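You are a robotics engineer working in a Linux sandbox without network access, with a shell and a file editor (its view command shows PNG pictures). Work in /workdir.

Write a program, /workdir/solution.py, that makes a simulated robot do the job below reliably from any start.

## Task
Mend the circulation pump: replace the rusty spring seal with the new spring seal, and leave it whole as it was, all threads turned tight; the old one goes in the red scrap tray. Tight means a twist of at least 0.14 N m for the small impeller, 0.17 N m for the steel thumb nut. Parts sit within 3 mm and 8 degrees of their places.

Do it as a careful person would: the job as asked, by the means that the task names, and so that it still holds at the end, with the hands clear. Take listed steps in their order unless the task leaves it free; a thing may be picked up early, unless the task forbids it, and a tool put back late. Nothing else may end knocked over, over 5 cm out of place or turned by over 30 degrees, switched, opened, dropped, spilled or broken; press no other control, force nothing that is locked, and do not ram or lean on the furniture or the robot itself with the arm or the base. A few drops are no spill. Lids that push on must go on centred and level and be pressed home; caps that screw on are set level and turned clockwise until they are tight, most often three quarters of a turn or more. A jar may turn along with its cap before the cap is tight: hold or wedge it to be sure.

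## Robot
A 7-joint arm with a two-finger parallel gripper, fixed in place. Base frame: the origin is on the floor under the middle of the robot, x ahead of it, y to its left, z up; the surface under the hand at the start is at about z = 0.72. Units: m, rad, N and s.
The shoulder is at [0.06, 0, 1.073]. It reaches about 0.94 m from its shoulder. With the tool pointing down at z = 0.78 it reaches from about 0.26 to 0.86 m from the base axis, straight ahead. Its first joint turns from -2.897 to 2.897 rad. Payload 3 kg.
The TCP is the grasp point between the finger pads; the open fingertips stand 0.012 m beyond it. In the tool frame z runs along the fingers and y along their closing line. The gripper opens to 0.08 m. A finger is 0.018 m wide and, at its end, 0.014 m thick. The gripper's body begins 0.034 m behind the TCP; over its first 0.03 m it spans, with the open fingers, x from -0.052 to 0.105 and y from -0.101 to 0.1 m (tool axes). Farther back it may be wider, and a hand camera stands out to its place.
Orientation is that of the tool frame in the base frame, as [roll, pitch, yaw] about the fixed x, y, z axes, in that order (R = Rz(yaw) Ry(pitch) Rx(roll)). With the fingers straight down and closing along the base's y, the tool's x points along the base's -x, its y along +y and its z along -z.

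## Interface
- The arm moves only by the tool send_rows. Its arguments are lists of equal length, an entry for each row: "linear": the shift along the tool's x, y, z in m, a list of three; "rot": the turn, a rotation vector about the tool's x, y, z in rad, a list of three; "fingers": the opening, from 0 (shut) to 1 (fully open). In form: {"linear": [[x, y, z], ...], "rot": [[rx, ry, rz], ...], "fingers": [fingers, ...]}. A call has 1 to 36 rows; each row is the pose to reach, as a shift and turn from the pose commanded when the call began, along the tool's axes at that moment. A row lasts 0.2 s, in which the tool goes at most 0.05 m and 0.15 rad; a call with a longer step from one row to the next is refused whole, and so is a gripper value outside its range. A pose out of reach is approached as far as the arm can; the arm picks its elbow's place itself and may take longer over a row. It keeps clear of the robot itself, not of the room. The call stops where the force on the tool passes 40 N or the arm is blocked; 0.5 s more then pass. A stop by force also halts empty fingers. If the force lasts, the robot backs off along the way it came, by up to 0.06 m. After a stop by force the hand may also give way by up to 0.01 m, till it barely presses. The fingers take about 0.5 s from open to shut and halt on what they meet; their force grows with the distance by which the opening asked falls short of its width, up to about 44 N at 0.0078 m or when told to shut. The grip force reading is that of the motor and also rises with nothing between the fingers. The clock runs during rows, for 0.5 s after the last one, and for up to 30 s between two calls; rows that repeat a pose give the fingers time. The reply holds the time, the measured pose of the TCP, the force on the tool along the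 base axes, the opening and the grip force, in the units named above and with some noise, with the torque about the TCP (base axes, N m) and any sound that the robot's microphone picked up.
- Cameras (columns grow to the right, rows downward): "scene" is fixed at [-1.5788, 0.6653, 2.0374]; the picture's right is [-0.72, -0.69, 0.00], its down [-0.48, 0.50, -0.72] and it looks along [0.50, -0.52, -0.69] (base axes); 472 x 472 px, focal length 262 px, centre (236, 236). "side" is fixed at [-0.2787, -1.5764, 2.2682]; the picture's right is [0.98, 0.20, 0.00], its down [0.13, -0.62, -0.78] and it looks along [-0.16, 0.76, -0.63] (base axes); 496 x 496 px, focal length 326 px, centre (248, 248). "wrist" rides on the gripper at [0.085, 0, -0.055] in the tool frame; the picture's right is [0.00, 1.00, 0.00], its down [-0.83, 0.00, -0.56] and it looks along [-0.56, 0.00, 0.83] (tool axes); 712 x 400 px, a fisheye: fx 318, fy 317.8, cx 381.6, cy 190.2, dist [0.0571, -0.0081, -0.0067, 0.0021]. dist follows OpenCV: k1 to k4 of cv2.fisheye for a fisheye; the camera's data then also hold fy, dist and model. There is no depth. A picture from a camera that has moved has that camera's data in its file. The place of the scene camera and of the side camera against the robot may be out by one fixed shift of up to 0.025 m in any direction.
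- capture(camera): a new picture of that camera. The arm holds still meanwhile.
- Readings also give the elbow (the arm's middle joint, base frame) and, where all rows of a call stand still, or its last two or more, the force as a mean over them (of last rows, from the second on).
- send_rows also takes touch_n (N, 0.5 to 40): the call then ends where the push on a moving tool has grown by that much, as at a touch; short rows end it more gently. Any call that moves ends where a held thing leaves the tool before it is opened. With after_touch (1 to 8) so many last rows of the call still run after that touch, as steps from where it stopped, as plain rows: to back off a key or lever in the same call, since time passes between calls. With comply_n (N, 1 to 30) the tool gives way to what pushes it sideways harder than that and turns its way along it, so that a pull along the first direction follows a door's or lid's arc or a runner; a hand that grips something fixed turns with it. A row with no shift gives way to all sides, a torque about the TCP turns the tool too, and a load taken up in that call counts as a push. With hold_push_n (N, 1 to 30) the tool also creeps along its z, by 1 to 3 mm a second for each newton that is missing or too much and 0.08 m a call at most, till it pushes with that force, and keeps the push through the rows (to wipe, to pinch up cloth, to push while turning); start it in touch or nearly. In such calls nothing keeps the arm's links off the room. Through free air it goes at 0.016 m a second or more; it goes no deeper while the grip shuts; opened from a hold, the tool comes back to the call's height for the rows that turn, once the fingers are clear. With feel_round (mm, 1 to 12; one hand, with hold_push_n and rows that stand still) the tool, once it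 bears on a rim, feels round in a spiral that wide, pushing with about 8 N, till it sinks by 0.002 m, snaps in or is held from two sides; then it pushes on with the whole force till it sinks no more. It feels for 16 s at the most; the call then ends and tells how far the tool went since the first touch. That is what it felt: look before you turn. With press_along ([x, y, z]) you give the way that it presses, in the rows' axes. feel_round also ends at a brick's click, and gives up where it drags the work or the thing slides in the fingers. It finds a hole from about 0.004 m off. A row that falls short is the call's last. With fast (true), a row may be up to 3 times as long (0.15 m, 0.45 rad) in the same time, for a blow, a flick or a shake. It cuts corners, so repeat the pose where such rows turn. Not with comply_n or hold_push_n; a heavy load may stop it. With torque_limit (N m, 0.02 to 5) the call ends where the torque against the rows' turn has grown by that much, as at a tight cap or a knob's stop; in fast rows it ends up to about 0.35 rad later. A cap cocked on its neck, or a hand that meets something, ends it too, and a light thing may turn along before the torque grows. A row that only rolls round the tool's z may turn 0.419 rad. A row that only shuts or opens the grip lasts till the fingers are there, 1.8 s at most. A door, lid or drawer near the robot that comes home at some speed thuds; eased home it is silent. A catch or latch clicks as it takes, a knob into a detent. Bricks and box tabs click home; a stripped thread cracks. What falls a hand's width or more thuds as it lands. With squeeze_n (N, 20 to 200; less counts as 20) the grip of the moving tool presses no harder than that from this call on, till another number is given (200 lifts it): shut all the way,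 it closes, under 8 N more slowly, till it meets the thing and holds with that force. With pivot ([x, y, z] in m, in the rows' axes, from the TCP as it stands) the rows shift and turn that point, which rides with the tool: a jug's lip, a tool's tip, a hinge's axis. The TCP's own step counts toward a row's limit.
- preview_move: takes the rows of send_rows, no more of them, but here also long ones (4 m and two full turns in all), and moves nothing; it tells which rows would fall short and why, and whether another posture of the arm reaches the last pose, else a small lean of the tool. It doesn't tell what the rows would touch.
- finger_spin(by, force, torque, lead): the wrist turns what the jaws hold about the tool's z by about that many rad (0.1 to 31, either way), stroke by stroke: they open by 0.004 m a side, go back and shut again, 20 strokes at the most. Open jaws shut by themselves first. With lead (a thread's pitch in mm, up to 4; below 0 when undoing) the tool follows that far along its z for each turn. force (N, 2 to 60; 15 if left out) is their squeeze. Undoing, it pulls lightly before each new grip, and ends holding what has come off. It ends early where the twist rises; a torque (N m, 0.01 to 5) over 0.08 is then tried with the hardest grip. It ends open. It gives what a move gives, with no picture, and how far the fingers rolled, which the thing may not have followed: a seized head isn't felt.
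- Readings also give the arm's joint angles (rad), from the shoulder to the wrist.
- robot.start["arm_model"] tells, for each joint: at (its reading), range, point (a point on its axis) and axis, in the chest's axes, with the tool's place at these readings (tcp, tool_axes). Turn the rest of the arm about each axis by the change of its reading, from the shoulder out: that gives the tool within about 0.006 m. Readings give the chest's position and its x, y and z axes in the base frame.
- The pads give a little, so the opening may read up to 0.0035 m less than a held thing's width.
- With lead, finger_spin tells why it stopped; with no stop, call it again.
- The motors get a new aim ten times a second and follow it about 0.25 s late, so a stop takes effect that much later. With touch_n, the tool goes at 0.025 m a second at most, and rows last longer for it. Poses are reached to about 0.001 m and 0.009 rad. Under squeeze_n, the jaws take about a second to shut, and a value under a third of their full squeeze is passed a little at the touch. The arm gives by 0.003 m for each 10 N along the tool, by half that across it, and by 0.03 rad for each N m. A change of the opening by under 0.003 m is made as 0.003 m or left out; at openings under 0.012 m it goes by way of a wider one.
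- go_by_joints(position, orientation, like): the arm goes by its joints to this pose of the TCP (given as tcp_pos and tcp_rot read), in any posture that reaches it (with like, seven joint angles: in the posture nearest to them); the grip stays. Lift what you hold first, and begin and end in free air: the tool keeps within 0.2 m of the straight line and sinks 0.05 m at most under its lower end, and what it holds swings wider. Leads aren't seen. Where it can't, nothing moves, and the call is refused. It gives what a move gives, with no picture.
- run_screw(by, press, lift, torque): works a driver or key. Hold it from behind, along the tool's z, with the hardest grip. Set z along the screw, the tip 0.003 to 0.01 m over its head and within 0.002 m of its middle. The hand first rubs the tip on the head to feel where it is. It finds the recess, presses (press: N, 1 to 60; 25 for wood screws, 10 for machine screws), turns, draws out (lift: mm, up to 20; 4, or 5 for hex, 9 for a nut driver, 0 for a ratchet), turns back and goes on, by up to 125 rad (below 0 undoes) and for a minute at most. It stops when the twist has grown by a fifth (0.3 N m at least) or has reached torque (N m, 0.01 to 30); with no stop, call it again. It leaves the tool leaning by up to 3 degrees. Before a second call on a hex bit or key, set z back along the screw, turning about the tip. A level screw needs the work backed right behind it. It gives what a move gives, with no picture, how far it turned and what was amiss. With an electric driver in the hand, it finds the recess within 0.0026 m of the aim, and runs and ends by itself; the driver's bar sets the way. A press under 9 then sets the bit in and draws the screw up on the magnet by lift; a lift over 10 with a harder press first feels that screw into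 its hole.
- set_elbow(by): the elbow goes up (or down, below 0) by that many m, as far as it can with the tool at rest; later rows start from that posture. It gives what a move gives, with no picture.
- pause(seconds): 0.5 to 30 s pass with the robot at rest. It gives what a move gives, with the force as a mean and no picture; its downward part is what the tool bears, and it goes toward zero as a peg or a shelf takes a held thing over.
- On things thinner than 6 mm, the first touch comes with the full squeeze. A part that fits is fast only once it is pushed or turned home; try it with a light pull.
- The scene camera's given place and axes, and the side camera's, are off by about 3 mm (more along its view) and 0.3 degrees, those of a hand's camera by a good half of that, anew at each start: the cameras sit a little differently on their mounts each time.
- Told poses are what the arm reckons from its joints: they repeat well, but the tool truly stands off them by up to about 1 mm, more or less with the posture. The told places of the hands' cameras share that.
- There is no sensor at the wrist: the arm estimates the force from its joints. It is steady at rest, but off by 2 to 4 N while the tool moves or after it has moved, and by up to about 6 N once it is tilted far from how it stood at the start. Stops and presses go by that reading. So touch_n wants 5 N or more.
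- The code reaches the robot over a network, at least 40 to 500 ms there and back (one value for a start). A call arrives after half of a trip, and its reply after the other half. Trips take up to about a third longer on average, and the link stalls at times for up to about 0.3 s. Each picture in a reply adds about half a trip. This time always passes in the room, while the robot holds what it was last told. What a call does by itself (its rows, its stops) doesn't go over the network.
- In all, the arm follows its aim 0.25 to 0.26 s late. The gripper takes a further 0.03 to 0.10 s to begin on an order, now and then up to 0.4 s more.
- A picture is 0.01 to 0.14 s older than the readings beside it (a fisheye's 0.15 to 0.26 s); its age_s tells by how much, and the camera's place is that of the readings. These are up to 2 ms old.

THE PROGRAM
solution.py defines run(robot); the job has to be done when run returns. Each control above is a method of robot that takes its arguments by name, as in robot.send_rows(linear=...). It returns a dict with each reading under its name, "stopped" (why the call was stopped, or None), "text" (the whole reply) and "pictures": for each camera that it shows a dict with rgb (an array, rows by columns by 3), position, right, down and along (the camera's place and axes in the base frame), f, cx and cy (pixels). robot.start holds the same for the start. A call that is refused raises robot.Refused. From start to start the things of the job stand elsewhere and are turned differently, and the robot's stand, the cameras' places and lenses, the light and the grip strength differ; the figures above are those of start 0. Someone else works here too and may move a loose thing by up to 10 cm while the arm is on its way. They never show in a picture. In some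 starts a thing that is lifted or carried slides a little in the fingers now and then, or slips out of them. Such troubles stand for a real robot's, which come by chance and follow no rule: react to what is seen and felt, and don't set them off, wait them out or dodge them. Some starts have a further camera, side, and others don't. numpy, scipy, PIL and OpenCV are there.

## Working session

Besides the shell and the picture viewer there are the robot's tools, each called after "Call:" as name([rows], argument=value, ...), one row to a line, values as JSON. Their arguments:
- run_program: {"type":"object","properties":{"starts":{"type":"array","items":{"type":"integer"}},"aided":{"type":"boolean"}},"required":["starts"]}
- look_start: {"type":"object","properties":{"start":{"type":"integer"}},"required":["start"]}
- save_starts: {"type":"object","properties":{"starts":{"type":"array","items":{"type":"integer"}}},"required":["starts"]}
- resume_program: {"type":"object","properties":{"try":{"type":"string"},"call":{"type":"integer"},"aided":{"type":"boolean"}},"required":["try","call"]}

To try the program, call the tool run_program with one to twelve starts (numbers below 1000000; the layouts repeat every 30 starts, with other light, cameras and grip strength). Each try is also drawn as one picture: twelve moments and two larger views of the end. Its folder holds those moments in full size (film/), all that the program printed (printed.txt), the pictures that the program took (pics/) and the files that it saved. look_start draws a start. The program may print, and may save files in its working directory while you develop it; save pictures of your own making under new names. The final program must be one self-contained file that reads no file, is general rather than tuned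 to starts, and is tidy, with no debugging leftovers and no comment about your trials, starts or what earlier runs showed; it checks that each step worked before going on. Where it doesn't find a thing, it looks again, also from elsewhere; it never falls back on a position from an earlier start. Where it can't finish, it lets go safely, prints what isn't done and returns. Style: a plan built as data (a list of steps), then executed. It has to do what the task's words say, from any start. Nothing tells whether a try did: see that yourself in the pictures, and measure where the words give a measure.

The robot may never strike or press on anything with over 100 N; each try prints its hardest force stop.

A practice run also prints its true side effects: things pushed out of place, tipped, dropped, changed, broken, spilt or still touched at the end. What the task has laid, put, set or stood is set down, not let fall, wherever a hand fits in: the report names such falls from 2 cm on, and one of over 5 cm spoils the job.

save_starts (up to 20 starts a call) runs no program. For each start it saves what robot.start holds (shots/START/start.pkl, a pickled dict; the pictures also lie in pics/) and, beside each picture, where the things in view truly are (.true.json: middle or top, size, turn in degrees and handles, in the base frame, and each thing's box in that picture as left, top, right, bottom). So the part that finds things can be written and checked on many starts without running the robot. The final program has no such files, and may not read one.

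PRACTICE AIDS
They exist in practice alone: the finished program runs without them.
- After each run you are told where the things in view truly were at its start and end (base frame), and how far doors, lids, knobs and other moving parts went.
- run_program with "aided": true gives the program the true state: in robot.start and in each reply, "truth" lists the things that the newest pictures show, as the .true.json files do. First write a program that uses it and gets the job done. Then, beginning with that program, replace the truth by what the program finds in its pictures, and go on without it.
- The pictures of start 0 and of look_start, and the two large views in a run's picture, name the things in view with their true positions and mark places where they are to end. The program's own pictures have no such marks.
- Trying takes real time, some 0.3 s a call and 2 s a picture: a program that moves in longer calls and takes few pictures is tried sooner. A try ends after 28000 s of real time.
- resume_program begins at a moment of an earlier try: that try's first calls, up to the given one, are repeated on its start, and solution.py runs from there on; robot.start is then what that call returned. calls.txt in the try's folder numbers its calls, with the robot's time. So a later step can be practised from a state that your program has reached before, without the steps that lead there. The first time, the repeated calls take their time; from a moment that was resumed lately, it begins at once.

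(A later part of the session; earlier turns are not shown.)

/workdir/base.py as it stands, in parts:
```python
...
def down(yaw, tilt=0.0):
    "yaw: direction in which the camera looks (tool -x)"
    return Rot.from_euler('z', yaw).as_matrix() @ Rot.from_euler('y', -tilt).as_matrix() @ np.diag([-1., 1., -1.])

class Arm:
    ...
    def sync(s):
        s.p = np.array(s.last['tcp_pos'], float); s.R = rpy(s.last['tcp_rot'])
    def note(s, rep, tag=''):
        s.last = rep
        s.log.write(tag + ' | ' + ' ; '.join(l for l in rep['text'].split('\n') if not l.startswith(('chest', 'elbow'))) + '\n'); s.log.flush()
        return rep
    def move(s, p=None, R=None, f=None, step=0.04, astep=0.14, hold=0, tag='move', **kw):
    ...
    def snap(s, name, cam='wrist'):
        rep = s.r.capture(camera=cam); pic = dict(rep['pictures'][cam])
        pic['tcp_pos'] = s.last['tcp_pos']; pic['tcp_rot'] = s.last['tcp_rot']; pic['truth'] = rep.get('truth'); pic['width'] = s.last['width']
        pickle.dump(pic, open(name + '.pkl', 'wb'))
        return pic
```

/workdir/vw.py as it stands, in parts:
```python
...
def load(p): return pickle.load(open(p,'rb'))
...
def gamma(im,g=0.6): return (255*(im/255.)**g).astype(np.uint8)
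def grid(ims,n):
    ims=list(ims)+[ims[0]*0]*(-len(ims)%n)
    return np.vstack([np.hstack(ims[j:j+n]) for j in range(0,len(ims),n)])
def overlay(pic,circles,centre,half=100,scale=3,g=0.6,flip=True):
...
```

View /workdir/v/a.png

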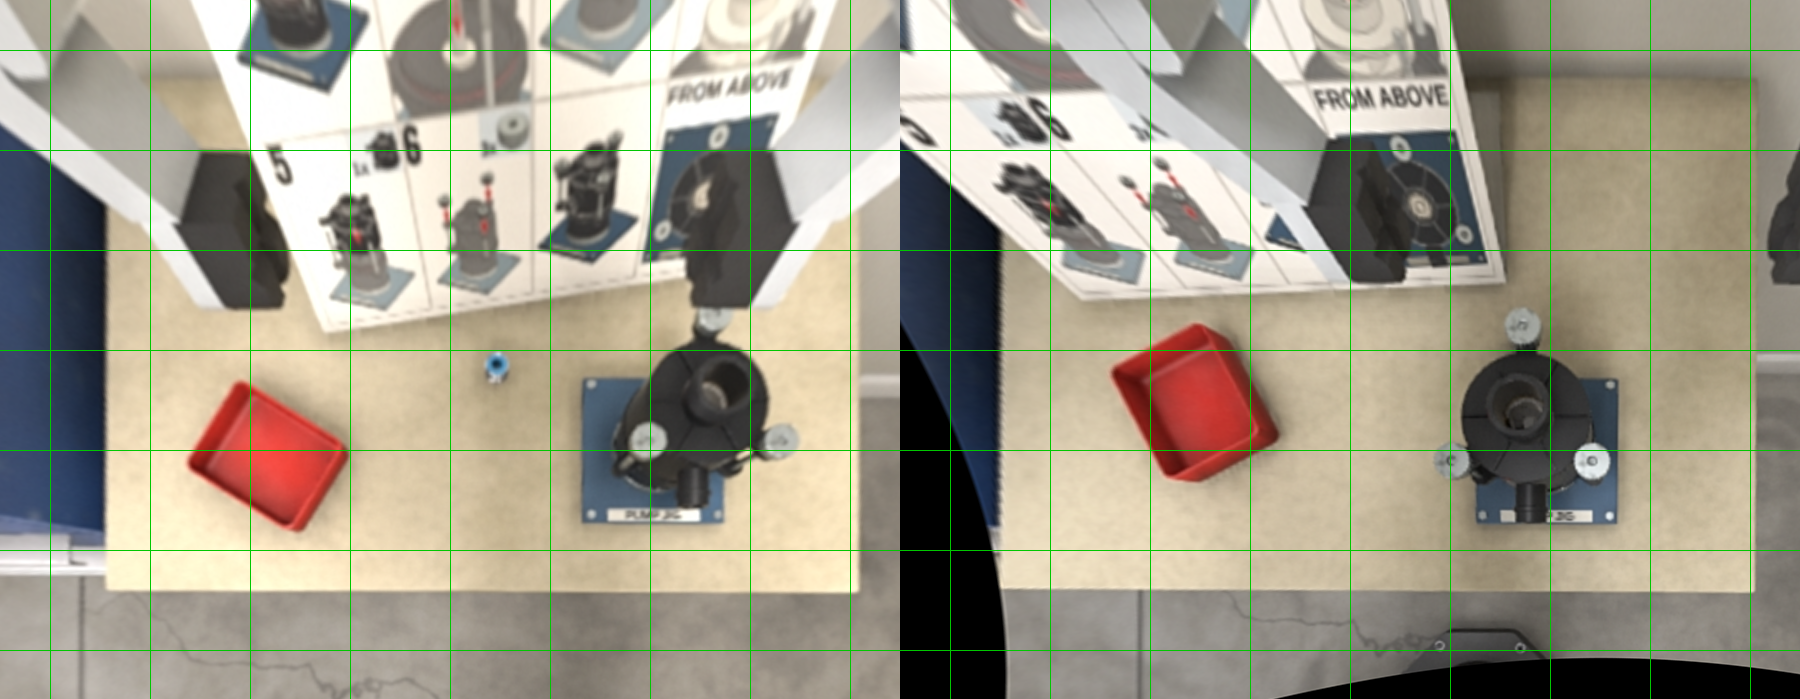

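```bash
cd /workdir; cat >> base.py <<'E'

Z = np.array([0, 0, 1.])
def pump_truth(truth):
    h = [t for t in truth if 'housing' in t['name']][0]
    y = np.radians(h['yaw'] + 90); u = np.array([np.cos(y), np.sin(y), 0]); v = np.array([-u[1], u[0], 0])
    C = np.array([*h['centre'][:2], 0]) + u*0.0035
    return C, y, u, v
def yaw_of(R): return np.arctan2(-R[1, 0], -R[0, 0])
def rel_yaw(a):
    b = np.arctan2(a.p[1], a.p[0] - 0.06)
    return (yaw_of(a.R) - b - 0.785 + np.pi) % (2*np.pi) - np.pi + 0.785
def roll(a, by, hold=1, **kw):
    "by: about tool z (clockwise from above)"
    n = max(1, int(np.ceil(abs(by)/0.415)))
    k = [(i+1)/n for i in range(n)] + [1]*hold
    rep = a.note(a.r.send_rows(linear=[[0, 0, 0]]*len(k), rot=[[0, 0, by*t] for t in k], fingers=[a.f]*len(k), **kw), f'roll {by:.2f}')
    if rep['stopped']: a.sync()
    else: a.R = a.R @ Rot.from_rotvec([0, 0, by]).as_matrix()
    return rep
def set_rel(a, rel): return roll(a, rel_yaw(a) - rel)
def face(a, yaw):
    b = np.arctan2(a.p[1], a.p[0] - 0.06)
    return set_rel(a, (yaw - b - 0.785 + np.pi) % (2*np.pi) - np.pi + 0.785)
def stroke(a, by, shut, wide, dz, back=True, **kw):
    n = int(np.ceil(abs(by)/0.415)); rows = [(0, 0, shut)]
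    rows += [(0, by*(i+1)/n, shut) for i in range(n)] + [(dz, by, shut)]
    if back:
        rows += [(dz, by, wide)] + [(dz, by*(n-1-i)/n, wide) for i in range(n)]
    rep = a.note(a.r.send_rows(linear=[[0, 0, -r[0]] for r in rows], rot=[[0, 0, r[1]] for r in rows], fingers=[r[2]/0.08 for r in rows], **kw), f'stroke {by:.2f}')
    a.f = rows[-1][2]/0.08
    if rep['stopped']: a.sync()
    else:
        a.p = a.p + Z*dz; a.R = a.R @ Rot.from_rotvec([0, 0, rows[-1][1]]).as_matrix()
    return rep
def tr(pic, name):
    return [(t['centre'], t['foot_top_z'], t['yaw'], t['tilt']) for t in pic['truth'] if name in t['name'] and 'centre' in t]
def put(a, xy, ztcp, wide, top=0.90):
    a.move([xy[0], xy[1], a.p[2]], step=0.048)
    a.move([xy[0], xy[1], ztcp + 0.004], step=0.03)
    r = a.move([xy[0], xy[1], ztcp - 0.002], step=0.001, touch_n=5, tag='setdown')
    a.move(f=wide/0.08)
    a.move([a.p[0], a.p[1], top], step=0.04)
E
cat > ex4.py <<'E'
def run(robot):
    a = Arm(robot)
    C, y, u, v = pump_truth(robot.start['truth'])
    N = [C + 0.058*(u*np.cos(t) + v*np.sin(t)) for t in np.radians([125, -125, 0])]
    spots = [C + u*uu - v*0.175 for uu in (-0.10, -0.05, 0.0)]
    for i, n in enumerate(N):
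        a.move(n + Z*0.90, down(y), f=0.034/0.08, step=0.048)
        set_rel(a, -1.85)
        a.move(n + Z*0.8565, down(yaw_of(a.R)), step=0.02, hold=1)
        if i == 0: a.snap('nut_before')
        for k in range(9):
            stroke(a, -5.3, 0.020, 0.034, 0.00084, back=k < 5)
            if k >= 5:
                p0 = a.p.copy(); R0 = a.R.copy()
                r = a.move(a.p + Z*0.004, step=0.001, touch_n=6, tag='pull', hold=1)
                if not r['stopped']: break
                a.move(p0, R0, f=0.034/0.08); set_rel(a, -1.85)
        print('nut', i, 'strokes', k + 1, tr(a.snap(f'nut_off{i}'), 'nut'))
        a.move(a.p + Z*0.02, step=0.01); face(a, y); a.move(n + Z*0.90, down(y), hold=1); a.snap(f'nut_up{i}')
        put(a, spots[i], 0.72 + 0.0155, 0.04)
    a.move(C + Z*0.92, down(y), f=0.055/0.08, step=0.048, hold=1); a.snap('h0')
    a.move(C + Z*0.862, step=0.02, hold=1); a.move(f=0); a.snap('h1')
    a.move(C + Z*0.88, step=0.003, touch_n=15); a.move(C + Z*0.96, step=0.02, hold=1); a.snap('h2')
    put(a, C + v*0.175 - u*0.03, 0.862 - 0.068, 0.055, top=0.9)
    print(a.snap('h3')['truth'])
    a.move(C + Z*0.90, step=0.048, hold=1); print(a.snap('in0')['truth'])
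    a.move(C + Z*0.87 - u*0.05, hold=1); a.snap('in1')
    a.move(C + Z*0.89 + u*0.05, hold=1); a.snap('in2')
    a.move(C + Z*0.87, hold=1); a.snap('in3')
E
cat base.py ex4.py > solution.py
```

```text
(no output)
```

Call:
run_program(starts=[0], aided=true)

```text
start 0: the program ran to its end; ended at 268 s after 107 calls; force stops 0; side effects: none; picture: runs/008_start0/film.png
truly, at the start (base frame, m): new spring seal middle [0.347, 0.446, 0.728], turned 7.0 degrees; small pump housing middle [0.553, 0.241, 0.828], turned -45.0 degrees; steel thumb nut middle [0.596, 0.285, 0.847], turned -45.0 degrees; steel thumb nut middle [0.498, 0.254, 0.847], turned -45.0 degrees; steel thumb nut middle [0.565, 0.187, 0.847], turned -45.0 degrees; red scrap tray top [0.265, 0.503, 0.724], turned 46.0 degrees; pump leaflet middle [0.63, 0.465, 0.853], turned -49.0 degrees; red scrap tray middle [0.265, 0.503, 0.735], turned 46.0 degrees
truly, at the end (base frame, m): new spring seal middle [0.347, 0.446, 0.728], turned 7.0 degrees; wear ring middle [0.555, 0.244, 0.832], turned -45.0 degrees; small pump housing middle [0.408, 0.344, 0.76], turned -45.0 degrees; small impeller middle [0.555, 0.244, 0.823], turned -45.0 degrees; steel thumb nut middle [0.677, 0.121, 0.726], turned 44.0 degrees; steel thumb nut middle [0.605, 0.048, 0.726], turned 44.0 degrees; steel thumb nut middle [0.643, 0.085, 0.726], turned 52.0 degrees; red scrap tray top [0.265, 0.503, 0.724], turned 46.0 degrees; pump leaflet middle [0.63, 0.465, 0.853], turned -49.0 degrees; red scrap tray middle [0.265, 0.503, 0.735], turned 46.0 degrees
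me': 'small impeller', 'centre': [0.555, 0.244, 0.823], 'size': [0.056, 0.056, 0.031], 'yaw': -45.0, 'tilt': 0, 'foot_top_z': [0.807, 0.838]}, {'name': 'steel thumb nut', 'centre': [0.677, 0.121, 0.726], 'size': [0.025, 0.025, 0.013], 'yaw': 44.0, 'tilt': 0, 'foot_top_z': [0.72, 0.733]}, {'name': 'steel thumb nut', 'centre': [0.605, 0.048, 0.726], 'size': [0.025, 0.025, 0.013], 'yaw': 44.0, 'tilt': 0, 'foot_top_z': [0.72, 0.733]}, {'name': 'steel thumb nut', 'centre': [0.643, 0.085, 0.726], 'size': [0.025, 0.025, 0.013], 'yaw': 52.0, 'tilt': 0, 'foot_top_z': [0.72, 0.733]}, {'name': 'rusty spring seal', 'centre': [0.555, 0.244, 0.799], 'size': [0.023, 0.023, 0.016], 'yaw': -45.0, 'tilt': 0, 'foot_top_z': [0.791, 0.807]}, {'name': 'red scrap tray', 'top': [0.265, 0.503, 0.724], 'size': [0.11, 0.09], 'yaw': 46.0}, {'name': 'pump leaflet', 'centre': [0.63, 0.465, 0.853], 'size': [0.42, 0.193, 0.265], 'yaw': -49.0, 'tilt': 0, 'foot_top_z': [0.72, 0.985]}, {'name': 'red scrap tray', 'centre': [0.265, 0.503, 0.735], 'size': [0.12, 0.1, 0.03], 'yaw': 46.0, 'tilt': 0, 'foot_top_z': [0.72, 0.75]}]
[{'name': 'new spring seal', 'centre': [0.347, 0.446, 0.728], 'size': [0.023, 0.023, 0.016], 'yaw': 7.0, 'tilt': 0, 'foot_top_z': [0.72, 0.736]}, {'name': 'wear ring', 'centre': [0.555, 0.244, 0.832], 'size': [0.039, 0.039, 0.008], 'yaw': -45.0, 'tilt': 0, 'foot_top_z': [0.827, 0.836]}, {'name': 'small pump housing', 'centre': [0.408, 0.344, 0.76], 'size': [0.113, 0.141, 0.08], 'yaw': -45.0, 'tilt': 0, 'foot_top_z': [0.72, 0.8]}, {'name': 'small impeller', 'centre': [0.555, 0.244, 0.823], 'size': [0.056, 0.056, 0.031], 'yaw': -45.0, 'tilt': 0, 'foot_top_z': [0.807, 0.838]}, {'name': 'steel thumb nut', 'centre': [0.677, 0.121, 0.726], 'size': [0.025, 0.025, 0.013], 'yaw': 44.0, 'tilt': 0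, 'foot_top_z': [0.72, 0.733]}, {'name': 'steel thumb nut', 'centre': [0.605, 0.048, 0.726], 'size': [0.025, 0.025, 0.013], 'yaw': 44.0, 'tilt': 0, 'foot_top_z': [0.72, 0.733]}, {'name': 'steel thumb nut', 'centre': [0.643, 0.085, 0.726], 'size': [0.025, 0.025, 0.013], 'yaw': 52.0, 'tilt': 0, 'foot_top_z': [0.72, 0.733]}, {'name': 'red scrap tray', 'top': [0.265, 0.503, 0.724], 'size': [0.11, 0.09], 'yaw': 46.0}, {'name': 'pump leaflet', 'centre': [0.63, 0.465, 0.853], 'size': [0.42, 0.193, 0.265], 'yaw': -49.0, 'tilt': 0, 'foot_top_z': [0.72, 0.985]}, {'name': 'red scrap tray', 'centre': [0.265, 0.503, 0.735], 'size': [0.12, 0.1, 0.03], 'yaw': 46.0, 'tilt': 0, 'foot_top_z': [0.72, 0.75]}]
```

```bash
cd /workdir; cat > lg.sh <<'E'
#!/bin/bash
sed -e 's/time_s: //; s/tcp_pos: //; s/tcp_rot: //; s/wrist_force/F/; s/ft_torque/T/; s/mean force/mF/; s/width/w/; s/grip_force/g/; s/ ; joints allow[^]]*]//; s/ ; joint angles[^]]*]//; s/, /,/g' $1/log.txt
E
chmod +x lg.sh; ./lg.sh $(ls -d runs/* | tail -1) | sed -n '1,26p;68,100p'
```

```text
move | 1.8 ; [0.4987,0.2542,0.9] ; [3.14,-0.007,-2.353] ; F: [-1.9,0.7,-0.7] ; T: [-0.07,-0.29,0.08] ; w: 0.0343 ; g: 0.1
roll 2.11 | 3.9 ; [0.498,0.2534,0.8997] ; [3.141,-0.002,1.816] ; F: [-1.9,1.1,-1.4] ; T: [0.07,-0.07,-0.2] ; w: 0.0343 ; g: 0.2
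move | 5.4 ; [0.4983,0.2537,0.8565] ; [-3.141,-0.002,1.819] ; F: [-0.4,0.6,-1.0] ; T: [0.14,-0.14,-0.14] ; w: 0.0343 ; g: 0.0
stroke -5.30 | 12.6 ; [0.498,0.2541,0.8575] ; [3.141,0.002,1.808] ; F: [-1.3,1.0,-0.6] ; T: [-0.01,-0.22,-0.31] ; w: 0.0339 ; g: 0.1
stroke -5.30 | 19.3 ; [0.4986,0.2535,0.8578] ; [-3.136,0.0,1.805] ; F: [0.2,-0.2,0.1] ; T: [0.09,0.07,-0.02] ; w: 0.0339 ; g: 0.0
stroke -5.30 | 26.0 ; [0.4983,0.2531,0.8586] ; [3.142,0.002,1.806] ; F: [-1.5,0.1,-0.7] ; T: [-0.01,0.0,-0.09] ; w: 0.0339 ; g: 0.2
stroke -5.30 | 32.9 ; [0.4981,0.254,0.8598] ; [-3.138,0.0,1.806] ; F: [-1.4,0.1,-0.8] ; T: [0.35,0.07,-0.09] ; w: 0.0343 ; g: 0.1
stroke -5.30 | 39.9 ; [0.498,0.2538,0.8601] ; [3.142,0.003,1.813] ; F: [0.3,0.0,-0.1] ; T: [0.04,0.0,0.12] ; w: 0.0339 ; g: 0.0
stroke -5.30 | 43.8 ; [0.4986,0.2536,0.8611] ; [-3.14,-0.002,0.832] ; F: [-0.5,-0.2,-0.7] ; T: [0.01,0.15,-0.17] ; w: 0.0238 ; g: 21.5
pull | 45.3 ; [0.4986,0.2536,0.8611] ; [-3.14,-0.002,0.831] ; F: [-1.4,0.3,-0.9] ; T: [0.02,0.16,-0.18] ; w: 0.0238 ; g: 21.2 ; stopped in row 4: the force on the tool changed by as much as was asked; the commanded pose now lies on the row's line,as far along as the tool got
move | 46.7 ; [0.4985,0.2536,0.8611] ; [-3.14,-0.002,0.831] ; F: [-1.2,0.7,-1.0] ; T: [0.0,0.14,-0.19] ; w: 0.0339 ; g: 0.0
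roll 5.30 | 50.3 ; [0.4978,0.2537,0.8616] ; [3.141,0.004,1.819] ; F: [-1.0,0.2,0.6] ; T: [0.06,0.0,-0.25] ; w: 0.0339 ; g: 0.0
stroke -5.30 | 54.2 ; [0.4987,0.2538,0.8626] ; [3.138,-0.002,0.841] ; F: [3.0,2.5,-0.6] ; T: [0.0,-0.26,-0.23] ; w: 0.0241 ; g: 21.5
pull | 55.7 ; [0.4987,0.2538,0.8626] ; [3.138,-0.002,0.843] ; F: [0.1,0.5,-0.1] ; T: [0.11,-0.18,-0.24] ; w: 0.0241 ; g: 21.6 ; stopped in row 4: the force on the tool changed by as much as was asked; the commanded pose now lies on the row's line,as far along as the tool got
move | 56.6 ; [0.4978,0.2534,0.8623] ; [3.14,0.007,0.829] ; F: [-0.2,1.0,-0.1] ; T: [0.03,-0.04,-0.13] ; w: 0.0339 ; g: 0.1
roll 5.30 | 60.1 ; [0.4978,0.2532,0.8624] ; [-3.138,0.0,1.808] ; F: [-1.7,1.2,-0.7] ; T: [0.15,-0.03,0.01] ; w: 0.0339 ; g: 0.0
stroke -5.30 | 64.0 ; [0.4981,0.2537,0.8632] ; [-3.138,0.005,0.824] ; F: [1.3,0.2,-0.6] ; T: [0.3,0.13,-0.1] ; w: 0.0241 ; g: 21.6
pull | 65.8 ; [0.498,0.2532,0.8669] ; [-3.138,0.005,0.822] ; F: [-1.4,0.3,-0.3] ; T: [0.15,0.02,-0.07] ; w: 0.0241 ; g: 21.6
move | 67.4 ; [0.4979,0.2531,0.8872] ; [-3.136,0.005,0.822] ; F: [-0.6,1.7,-1.0] ; T: [-0.18,0.11,-0.32] ; w: 0.0241 ; g: 21.9
roll 3.19 | 69.9 ; [0.4975,0.2532,0.8872] ; [3.14,-0.007,-2.354] ; F: [0.0,0.8,-1.4] ; T: [0.16,0.03,-0.06] ; w: 0.0241 ; g: 21.7
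move | 71.0 ; [0.4984,0.2539,0.9003] ; [3.14,-0.007,-2.365] ; F: [0.5,0.7,-2.2] ; T: [0.13,0.1,-0.31] ; w: 0.0241 ; g: 22.0
move | 73.8 ; [0.6063,0.0496,0.9] ; [3.14,-0.007,-2.365] ; F: [-0.9,0.3,0.1] ; T: [0.0,-0.06,-0.11] ; w: 0.0241 ; g: 22.3
move | 76.4 ; [0.6056,0.0474,0.7402] ; [3.14,-0.007,-2.365] ; F: [-0.7,0.5,-1.7] ; T: [0.27,0.05,-0.09] ; w: 0.0241 ; g: 21.6
setdown | 78.4 ; [0.6057,0.048,0.7358] ; [3.14,-0.007,-2.363] ; F: [-0.8,1.0,-0.1] ; T: [0.15,0.1,0.01] ; w: 0.0241 ; g: 21.7 ; stopped in row 7: the force on the tool changed by as much as was asked; the commanded pose now lies on the row's line,as far along as the tool got
move | 79.3 ; [0.6058,0.048,0.7358] ; [3.14,-0.007,-2.363] ; F: [-0.7,1.0,0.0] ; mF: [-0.74,0.97,-0.01] ; T: [0.15,0.1,0.01] ; w: 0.0403 ; g: 0.1
move | 81.0 ; [0.6053,0.0477,0.9001] ; [3.14,-0.007,-2.365] ; F: [-2.0,2.9,-1.2] ; T: [-0.03,-0.06,0.13] ; w: 0.0403 ; g: 0.1
roll 5.30 | 220.6 ; [0.5956,0.2847,0.863] ; [-3.136,-0.005,1.779] ; F: [0.4,0.4,0.5] ; T: [0.18,0.23,0.06] ; w: 0.0339 ; g: 0.0
stroke -5.30 | 224.5 ; [0.5966,0.2844,0.8638] ; [-3.14,-0.007,0.799] ; F: [2.1,0.7,-1.6] ; T: [0.18,-0.16,-0.01] ; w: 0.0241 ; g: 21.5
pull | 226.4 ; [0.5955,0.2846,0.8676] ; [-3.138,-0.004,0.792] ; F: [-0.2,-0.1,-2.1] ; T: [0.23,-0.09,-0.17] ; w: 0.0241 ; g: 22.1
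move | 228.0 ; [0.5957,0.2846,0.8871] ; [-3.138,-0.004,0.792] ; F: [-1.9,2.2,-1.1] ; T: [-0.15,-0.05,-0.2] ; w: 0.0241 ; g: 21.7
roll 3.15 | 230.6 ; [0.5954,0.2845,0.8871] ; [3.134,0.0,-2.353] ; F: [0.2,0.0,-1.8] ; T: [0.3,0.09,-0.14] ; w: 0.0241 ; g: 22.0
move | 231.7 ; [0.5955,0.2848,0.9004] ; [3.135,0.0,-2.356] ; F: [-0.4,0.6,-0.1] ; T: [0.16,-0.07,-0.18] ; w: 0.0241 ; g: 21.7
move | 234.2 ; [0.6782,0.121,0.8992] ; [3.135,0.0,-2.356] ; F: [-1.2,0.5,-1.2] ; T: [0.15,-0.05,-0.19] ; w: 0.0241 ; g: 21.9
move | 236.8 ; [0.6778,0.1202,0.7386] ; [3.135,0.0,-2.356] ; F: [-1.0,1.0,-1.4] ; T: [0.12,0.08,0.1] ; w: 0.0241 ; g: 21.9
setdown | 238.6 ; [0.6779,0.1204,0.7361] ; [3.135,0.0,-2.356] ; F: [-1.2,1.4,-0.4] ; T: [0.05,0.07,0.1] ; w: 0.0241 ; g: 21.7 ; stopped in row 5: the force on the tool changed by as much as was asked; the commanded pose now lies on the row's line,as far along as the tool got
move | 239.6 ; [0.6779,0.1204,0.7361] ; [3.135,0.0,-2.356] ; F: [-1.1,1.4,-0.4] ; mF: [-1.13,1.33,-0.38] ; T: [0.05,0.08,0.1] ; w: 0.0403 ; g: 0.0
move | 241.3 ; [0.6767,0.1203,0.9004] ; [3.135,0.0,-2.356] ; F: [-1.0,-0.3,-1.6] ; T: [0.24,-0.08,-0.2] ; w: 0.0403 ; g: 0.0
move | 243.0 ; [0.555,0.2434,0.92] ; [-3.14,0.002,-2.356] ; F: [0.7,-0.1,-1.7] ; T: [0.31,0.09,-0.07] ; w: 0.0553 ; g: 0.1
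move | 244.8 ; [0.5551,0.2433,0.8615] ; [-3.141,0.002,-2.356] ; F: [-0.6,1.1,-0.7] ; T: [0.17,-0.09,0.2] ; w: 0.0553 ; g: 0.0
move | 246.4 ; [0.555,0.2432,0.8616] ; [-3.138,0.002,-2.358] ; F: [-1.7,1.7,-1.2] ; mF: [-1.33,1.47,-0.97] ; T: [0.1,-0.2,0.23] ; w: 0.0399 ; g: 43.8
move | 248.7 ; [0.5551,0.244,0.8795] ; [-3.14,0.002,-2.358] ; F: [-2.2,-0.6,-2.6] ; T: [0.17,0.12,-0.21] ; w: 0.0399 ; g: 43.7
move | 250.4 ; [0.555,0.2434,0.96] ; [-3.14,0.002,-2.356] ; F: [-0.8,0.1,-2.8] ; T: [0.28,0.11,-0.21] ; w: 0.0399 ; g: 43.8
move | 252.2 ; [0.4098,0.3461,0.9598] ; [-3.14,0.002,-2.356] ; F: [-2.8,0.8,-1.7] ; T: [0.29,-0.24,0.01] ; w: 0.0399 ; g: 43.9
move | 254.1 ; [0.4106,0.3467,0.7969] ; [-3.14,0.002,-2.356] ; F: [-1.1,0.5,-2.6] ; T: [0.29,-0.06,0.12] ; w: 0.0399 ; g: 43.9
setdown | 256.3 ; [0.411,0.3459,0.7936] ; [-3.14,0.002,-2.356] ; F: [-0.7,0.4,-0.3] ; T: [0.13,0.01,-0.02] ; w: 0.0399 ; g: 43.8 ; stopped in row 7: the force on the tool changed by as much as was asked; the commanded pose now lies on the row's line,as far along as the tool got
move | 257.6 ; [0.411,0.3459,0.7936] ; [-3.14,0.002,-2.356] ; F: [-0.7,0.2,-0.2] ; mF: [-0.67,0.26,-0.21] ; T: [0.15,0.04,-0.03] ; w: 0.0549 ; g: 0.1
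move | 258.9 ; [0.4103,0.346,0.8995] ; [-3.14,0.003,-2.358] ; F: [-0.7,-1.0,-0.8] ; T: [0.39,-0.08,-0.1] ; w: 0.0549 ; g: 0.1
move | 261.6 ; [0.5551,0.2438,0.8997] ; [-3.138,0.001,-2.358] ; F: [-1.3,0.6,0.2] ; T: [0.23,-0.09,-0.12] ; w: 0.0549 ; g: 0.0
move | 263.2 ; [0.519,0.209,0.8699] ; [-3.138,0.001,-2.358] ; F: [-1.6,0.5,-1.3] ; T: [0.16,0.06,0.01] ; w: 0.0549 ; g: 0.1
move | 265.7 ; [0.59,0.2791,0.8895] ; [-3.138,0.001,-2.358] ; F: [-1.0,-0.3,0.1] ; T: [0.12,0.02,-0.25] ; w: 0.0549 ; g: 0.0
move | 267.3 ; [0.5549,0.2435,0.8703] ; [-3.138,0.003,-2.358] ; F: [-1.5,0.0,-0.8] ; T: [0.31,0.16,-0.25] ; w: 0.0549 ; g: 0.1
```

```bash
cd /workdir; cat >> vw.py <<'E'
def crop(pic,y0=0,y1=300,x0=180,x1=480,s=2,g=.7):
    return gamma(cv2.resize(pic['rgb'][::-1,::-1,::-1][y0:y1,x0:x1],None,fx=s,fy=s,interpolation=cv2.INTER_CUBIC),g)
E
python3 -c "
from vw import *
ims=[crop(load(f'runs/008_start0/{n}.pkl'),30,330) for n in ['nut_up0','h1','h2','in0','in1','in3']]
cv2.imwrite('v/a.png',grid(ims,3))
"
```

```text
(no output)
```

View /workdir/v/a.png

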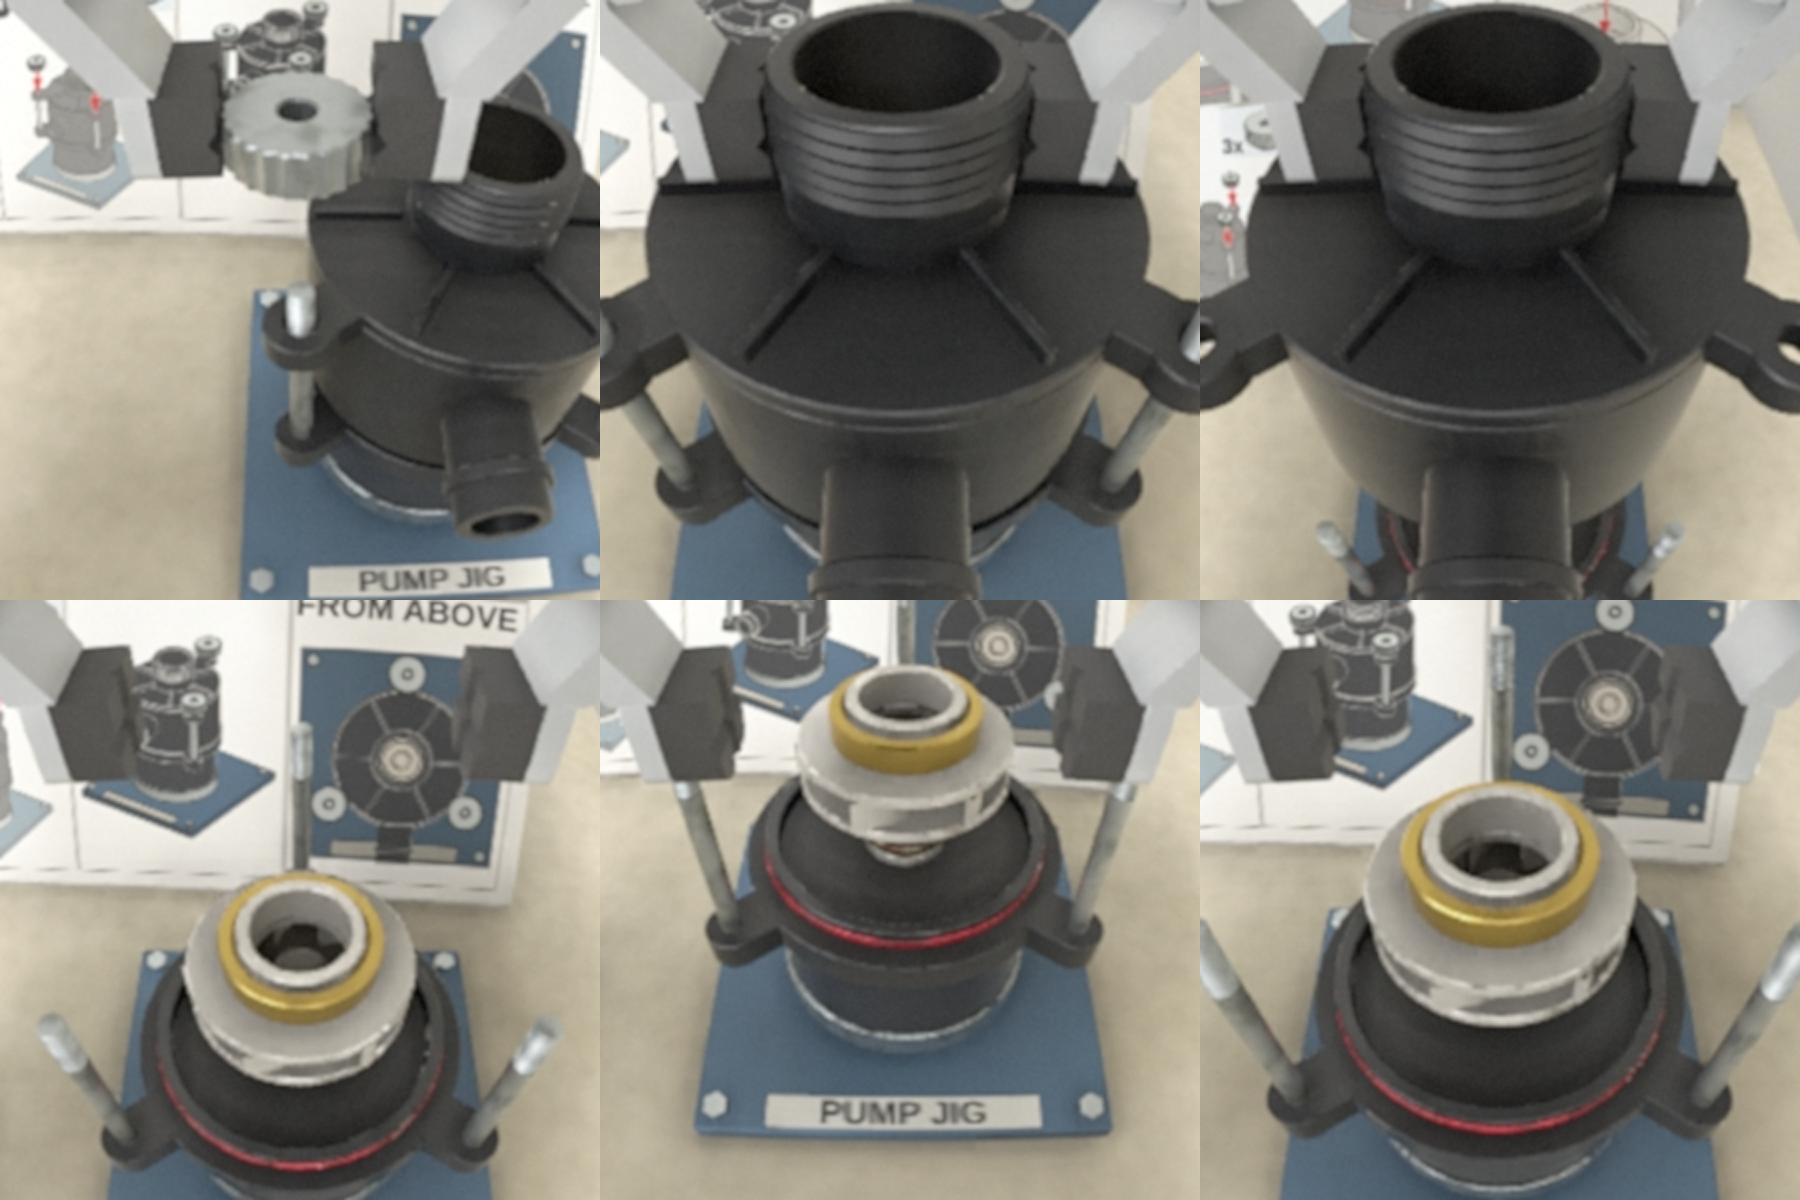

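```bash
cd /workdir; python3 -c "
from vw import *
p=load('runs/008_start0/in0.pkl');C,y,u,v=pump_truth(load('runs/008_start0/h0.pkl')['truth']); C=C[:2]
cs=[(*C,0.838,0.0145,(0,255,0)),(*C,0.8355,0.0195,(0,0,255)),(*C,0.8275,0.0195,(0,0,255)),(*C,0.826,0.028,(255,0,255)),(*C,0.814,0.028,(255,0,0)),(*C,0.791,0.040,(0,255,255))]
for n in [(0.596,0.285),(0.498,0.254),(0.565,0.187)]: cs+=[(*n,0.852,0.003,(255,0,0))]
ims=[overlay(load(f'runs/008_start0/{n}.pkl'),cs,(*C,0.825),half=130,scale=3) for n in ['in1','in0']]
cv2.imwrite('v/a.png',grid(ims,2))
"; cat > ex5.py <<'E'
def run(robot):
    a = Arm(robot)
    y = np.radians(45); u = np.array([np.cos(y), np.sin(y), 0]); v = np.array([-u[1], u[0], 0]); C = np.array([0.5553, 0.2438, 0])
    a.move(C + Z*0.86, down(y), f=0.05/0.08, hold=1)
    a.move(C + Z*0.8405, step=0.01, hold=1); a.snap('r0')
    a.move(f=0.034/0.08); a.snap('r1')
    a.move(C + Z*0.855, step=0.002, touch_n=10); a.move(C + Z*0.87, hold=1); print(tr(a.snap('r2'), 'ring'))
    a.move(C + Z*0.90)
    put(a, C + u*0.07 - v*0.175, 0.72 + 0.013, 0.05, top=0.76); print(tr(a.snap('r3'), 'ring'))
    a.move(a.p*[1, 1, 0] + Z*0.9)
    a.move(C + Z*0.9, f=0.04/0.08); a.move(C + Z*0.87, hold=1); a.snap('i0')
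    set_rel(a, -1.85)
    a.move(C + Z*0.8405, down(yaw_of(a.R)), step=0.01, hold=1); a.snap('i1')
    a.move(f=0.02/0.08); 
    r = roll(a, -1.0, torque_limit=0.6); print(tr(a.snap('i2'), 'impeller'))
    if r['stopped']: return
    a.move(f=0.04/0.08); set_rel(a, -1.85)
    for k in range(12):
        stroke(a, -5.3, 0.024, 0.04, 0.001, back=False)
        p0 = a.p.copy(); R0 = a.R.copy()
        r = a.move(a.p + Z*0.004, step=0.001, touch_n=7, tag='pull', hold=1)
        print(k, tr(a.snap('i3'), 'impeller'))
        if not r['stopped']: break
        a.move(p0, R0, f=0.04/0.08); set_rel(a, -1.85)
    a.move(a.p + Z*0.02, step=0.004); face(a, y); a.move(C + Z*0.88, down(y), hold=1); a.snap('i4')
    a.move(C + Z*0.92, down(y), hold=1); a.snap('i5')
    put(a, C - u*0.105 + v*0.29, 0.72 + 0.8405 - 0.807, 0.045, top=0.78); print(tr(a.snap('i6'), 'impeller'))
    a.move(a.p*[1, 1, 0] + Z*0.9)
    a.move(C + Z*0.9, f=0.034/0.08); a.move(C + Z*0.87, hold=1); print(tr(a.snap('s0'), 'rusty'))
    a.move(C + Z*0.845, hold=1); a.snap('s1')
E
cat base.py ex5.py > solution.py; tail -3 runs/008_start0/calls.txt
```

```text
105 265.9 s capture
106 267.3 s send_rows
107 267.5 s capture
```

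View /workdir/v/a.png

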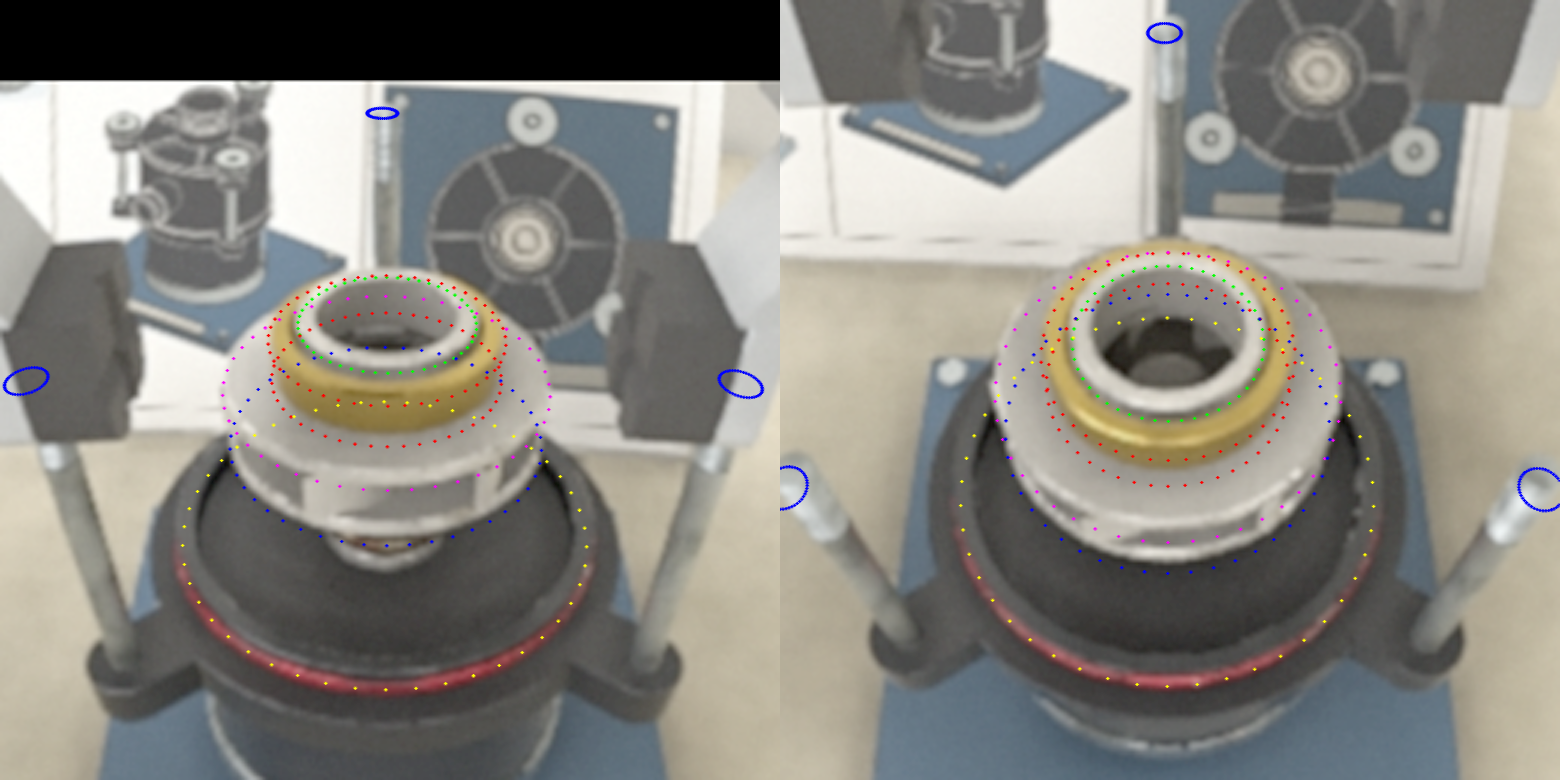

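Call:
resume_program(try="008_start0", call=106, aided=true)

```text
start 0: the program ran to its end; ended at 359 s after 63 calls; force stops 0; side effects: none; picture: runs/009_start0/film.png
truly, at the start (base frame, m): new spring seal middle [0.347, 0.446, 0.728], turned 7.0 degrees; small pump housing middle [0.553, 0.241, 0.828], turned -45.0 degrees; steel thumb nut middle [0.596, 0.285, 0.847], turned -45.0 degrees; steel thumb nut middle [0.498, 0.254, 0.847], turned -45.0 degrees; steel thumb nut middle [0.565, 0.187, 0.847], turned -45.0 degrees; red scrap tray top [0.265, 0.503, 0.724], turned 46.0 degrees; pump leaflet middle [0.63, 0.465, 0.853], turned -49.0 degrees; red scrap tray middle [0.265, 0.503, 0.735], turned 46.0 degrees
truly, at the end (base frame, m): wear ring middle [0.728, 0.17, 0.724], turned -45.0 degrees; small pump housing middle [0.408, 0.344, 0.76], turned -45.0 degrees; small impeller middle [0.272, 0.375, 0.736], turned -120.0 degrees; steel thumb nut middle [0.677, 0.121, 0.726], turned 44.0 degrees; steel thumb nut middle [0.605, 0.048, 0.726], turned 44.0 degrees; steel thumb nut middle [0.643, 0.085, 0.726], turned 52.0 degrees; rusty spring seal middle [0.555, 0.244, 0.799], turned -45.0 degrees; red scrap tray top [0.265, 0.503, 0.724], turned 46.0 degrees; pump leaflet middle [0.63, 0.465, 0.853], turned -49.0 degrees; red scrap tray middle [0.265, 0.503, 0.735], turned 46.0 degrees
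[([0.347, 0.446, 0.728], [0.72, 0.736], 7.0, 0), ([0.555, 0.244, 0.861], [0.857, 0.865], -45.0, 0)]
STOPPED stopped in row 7: the force on the tool changed by as much as was asked; the commanded pose now lies on the row's line, as far along as the tool got
[([0.728, 0.17, 0.724], [0.72, 0.728], -45.0, 0)]
[([0.555, 0.244, 0.823], [0.807, 0.839], 12.0, 0)]
STOPPED stopped in row 4: the force on the tool changed by as much as was asked; the commanded pose now lies on the row's line, as far along as the tool got
0 [([0.555, 0.244, 0.824], [0.809, 0.84], -47.0, 0)]
STOPPED stopped in row 4: the force on the tool changed by as much as was asked; the commanded pose now lies on the row's line, as far along as the tool got
1 [([0.555, 0.244, 0.825], [0.809, 0.841], -126.0, 0)]
STOPPED stopped in row 5: the force on the tool changed by as much as was asked; the commanded pose now lies on the row's line, as far along as the tool got
2 [([0.555, 0.244, 0.826], [0.81, 0.842], 144.0, 0)]
3 [([0.554, 0.244, 0.83], [0.813, 0.847], 59.0, 3)]
STOPPED stopped in row 7: the force on the tool changed by as much as was asked; the commanded pose now lies on the row's line, as far along as the tool got
[([0.272, 0.375, 0.736], [0.72, 0.751], -120.0, 0)]
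[([0.555, 0.244, 0.799], [0.791, 0.807], -45.0, 0)]
```

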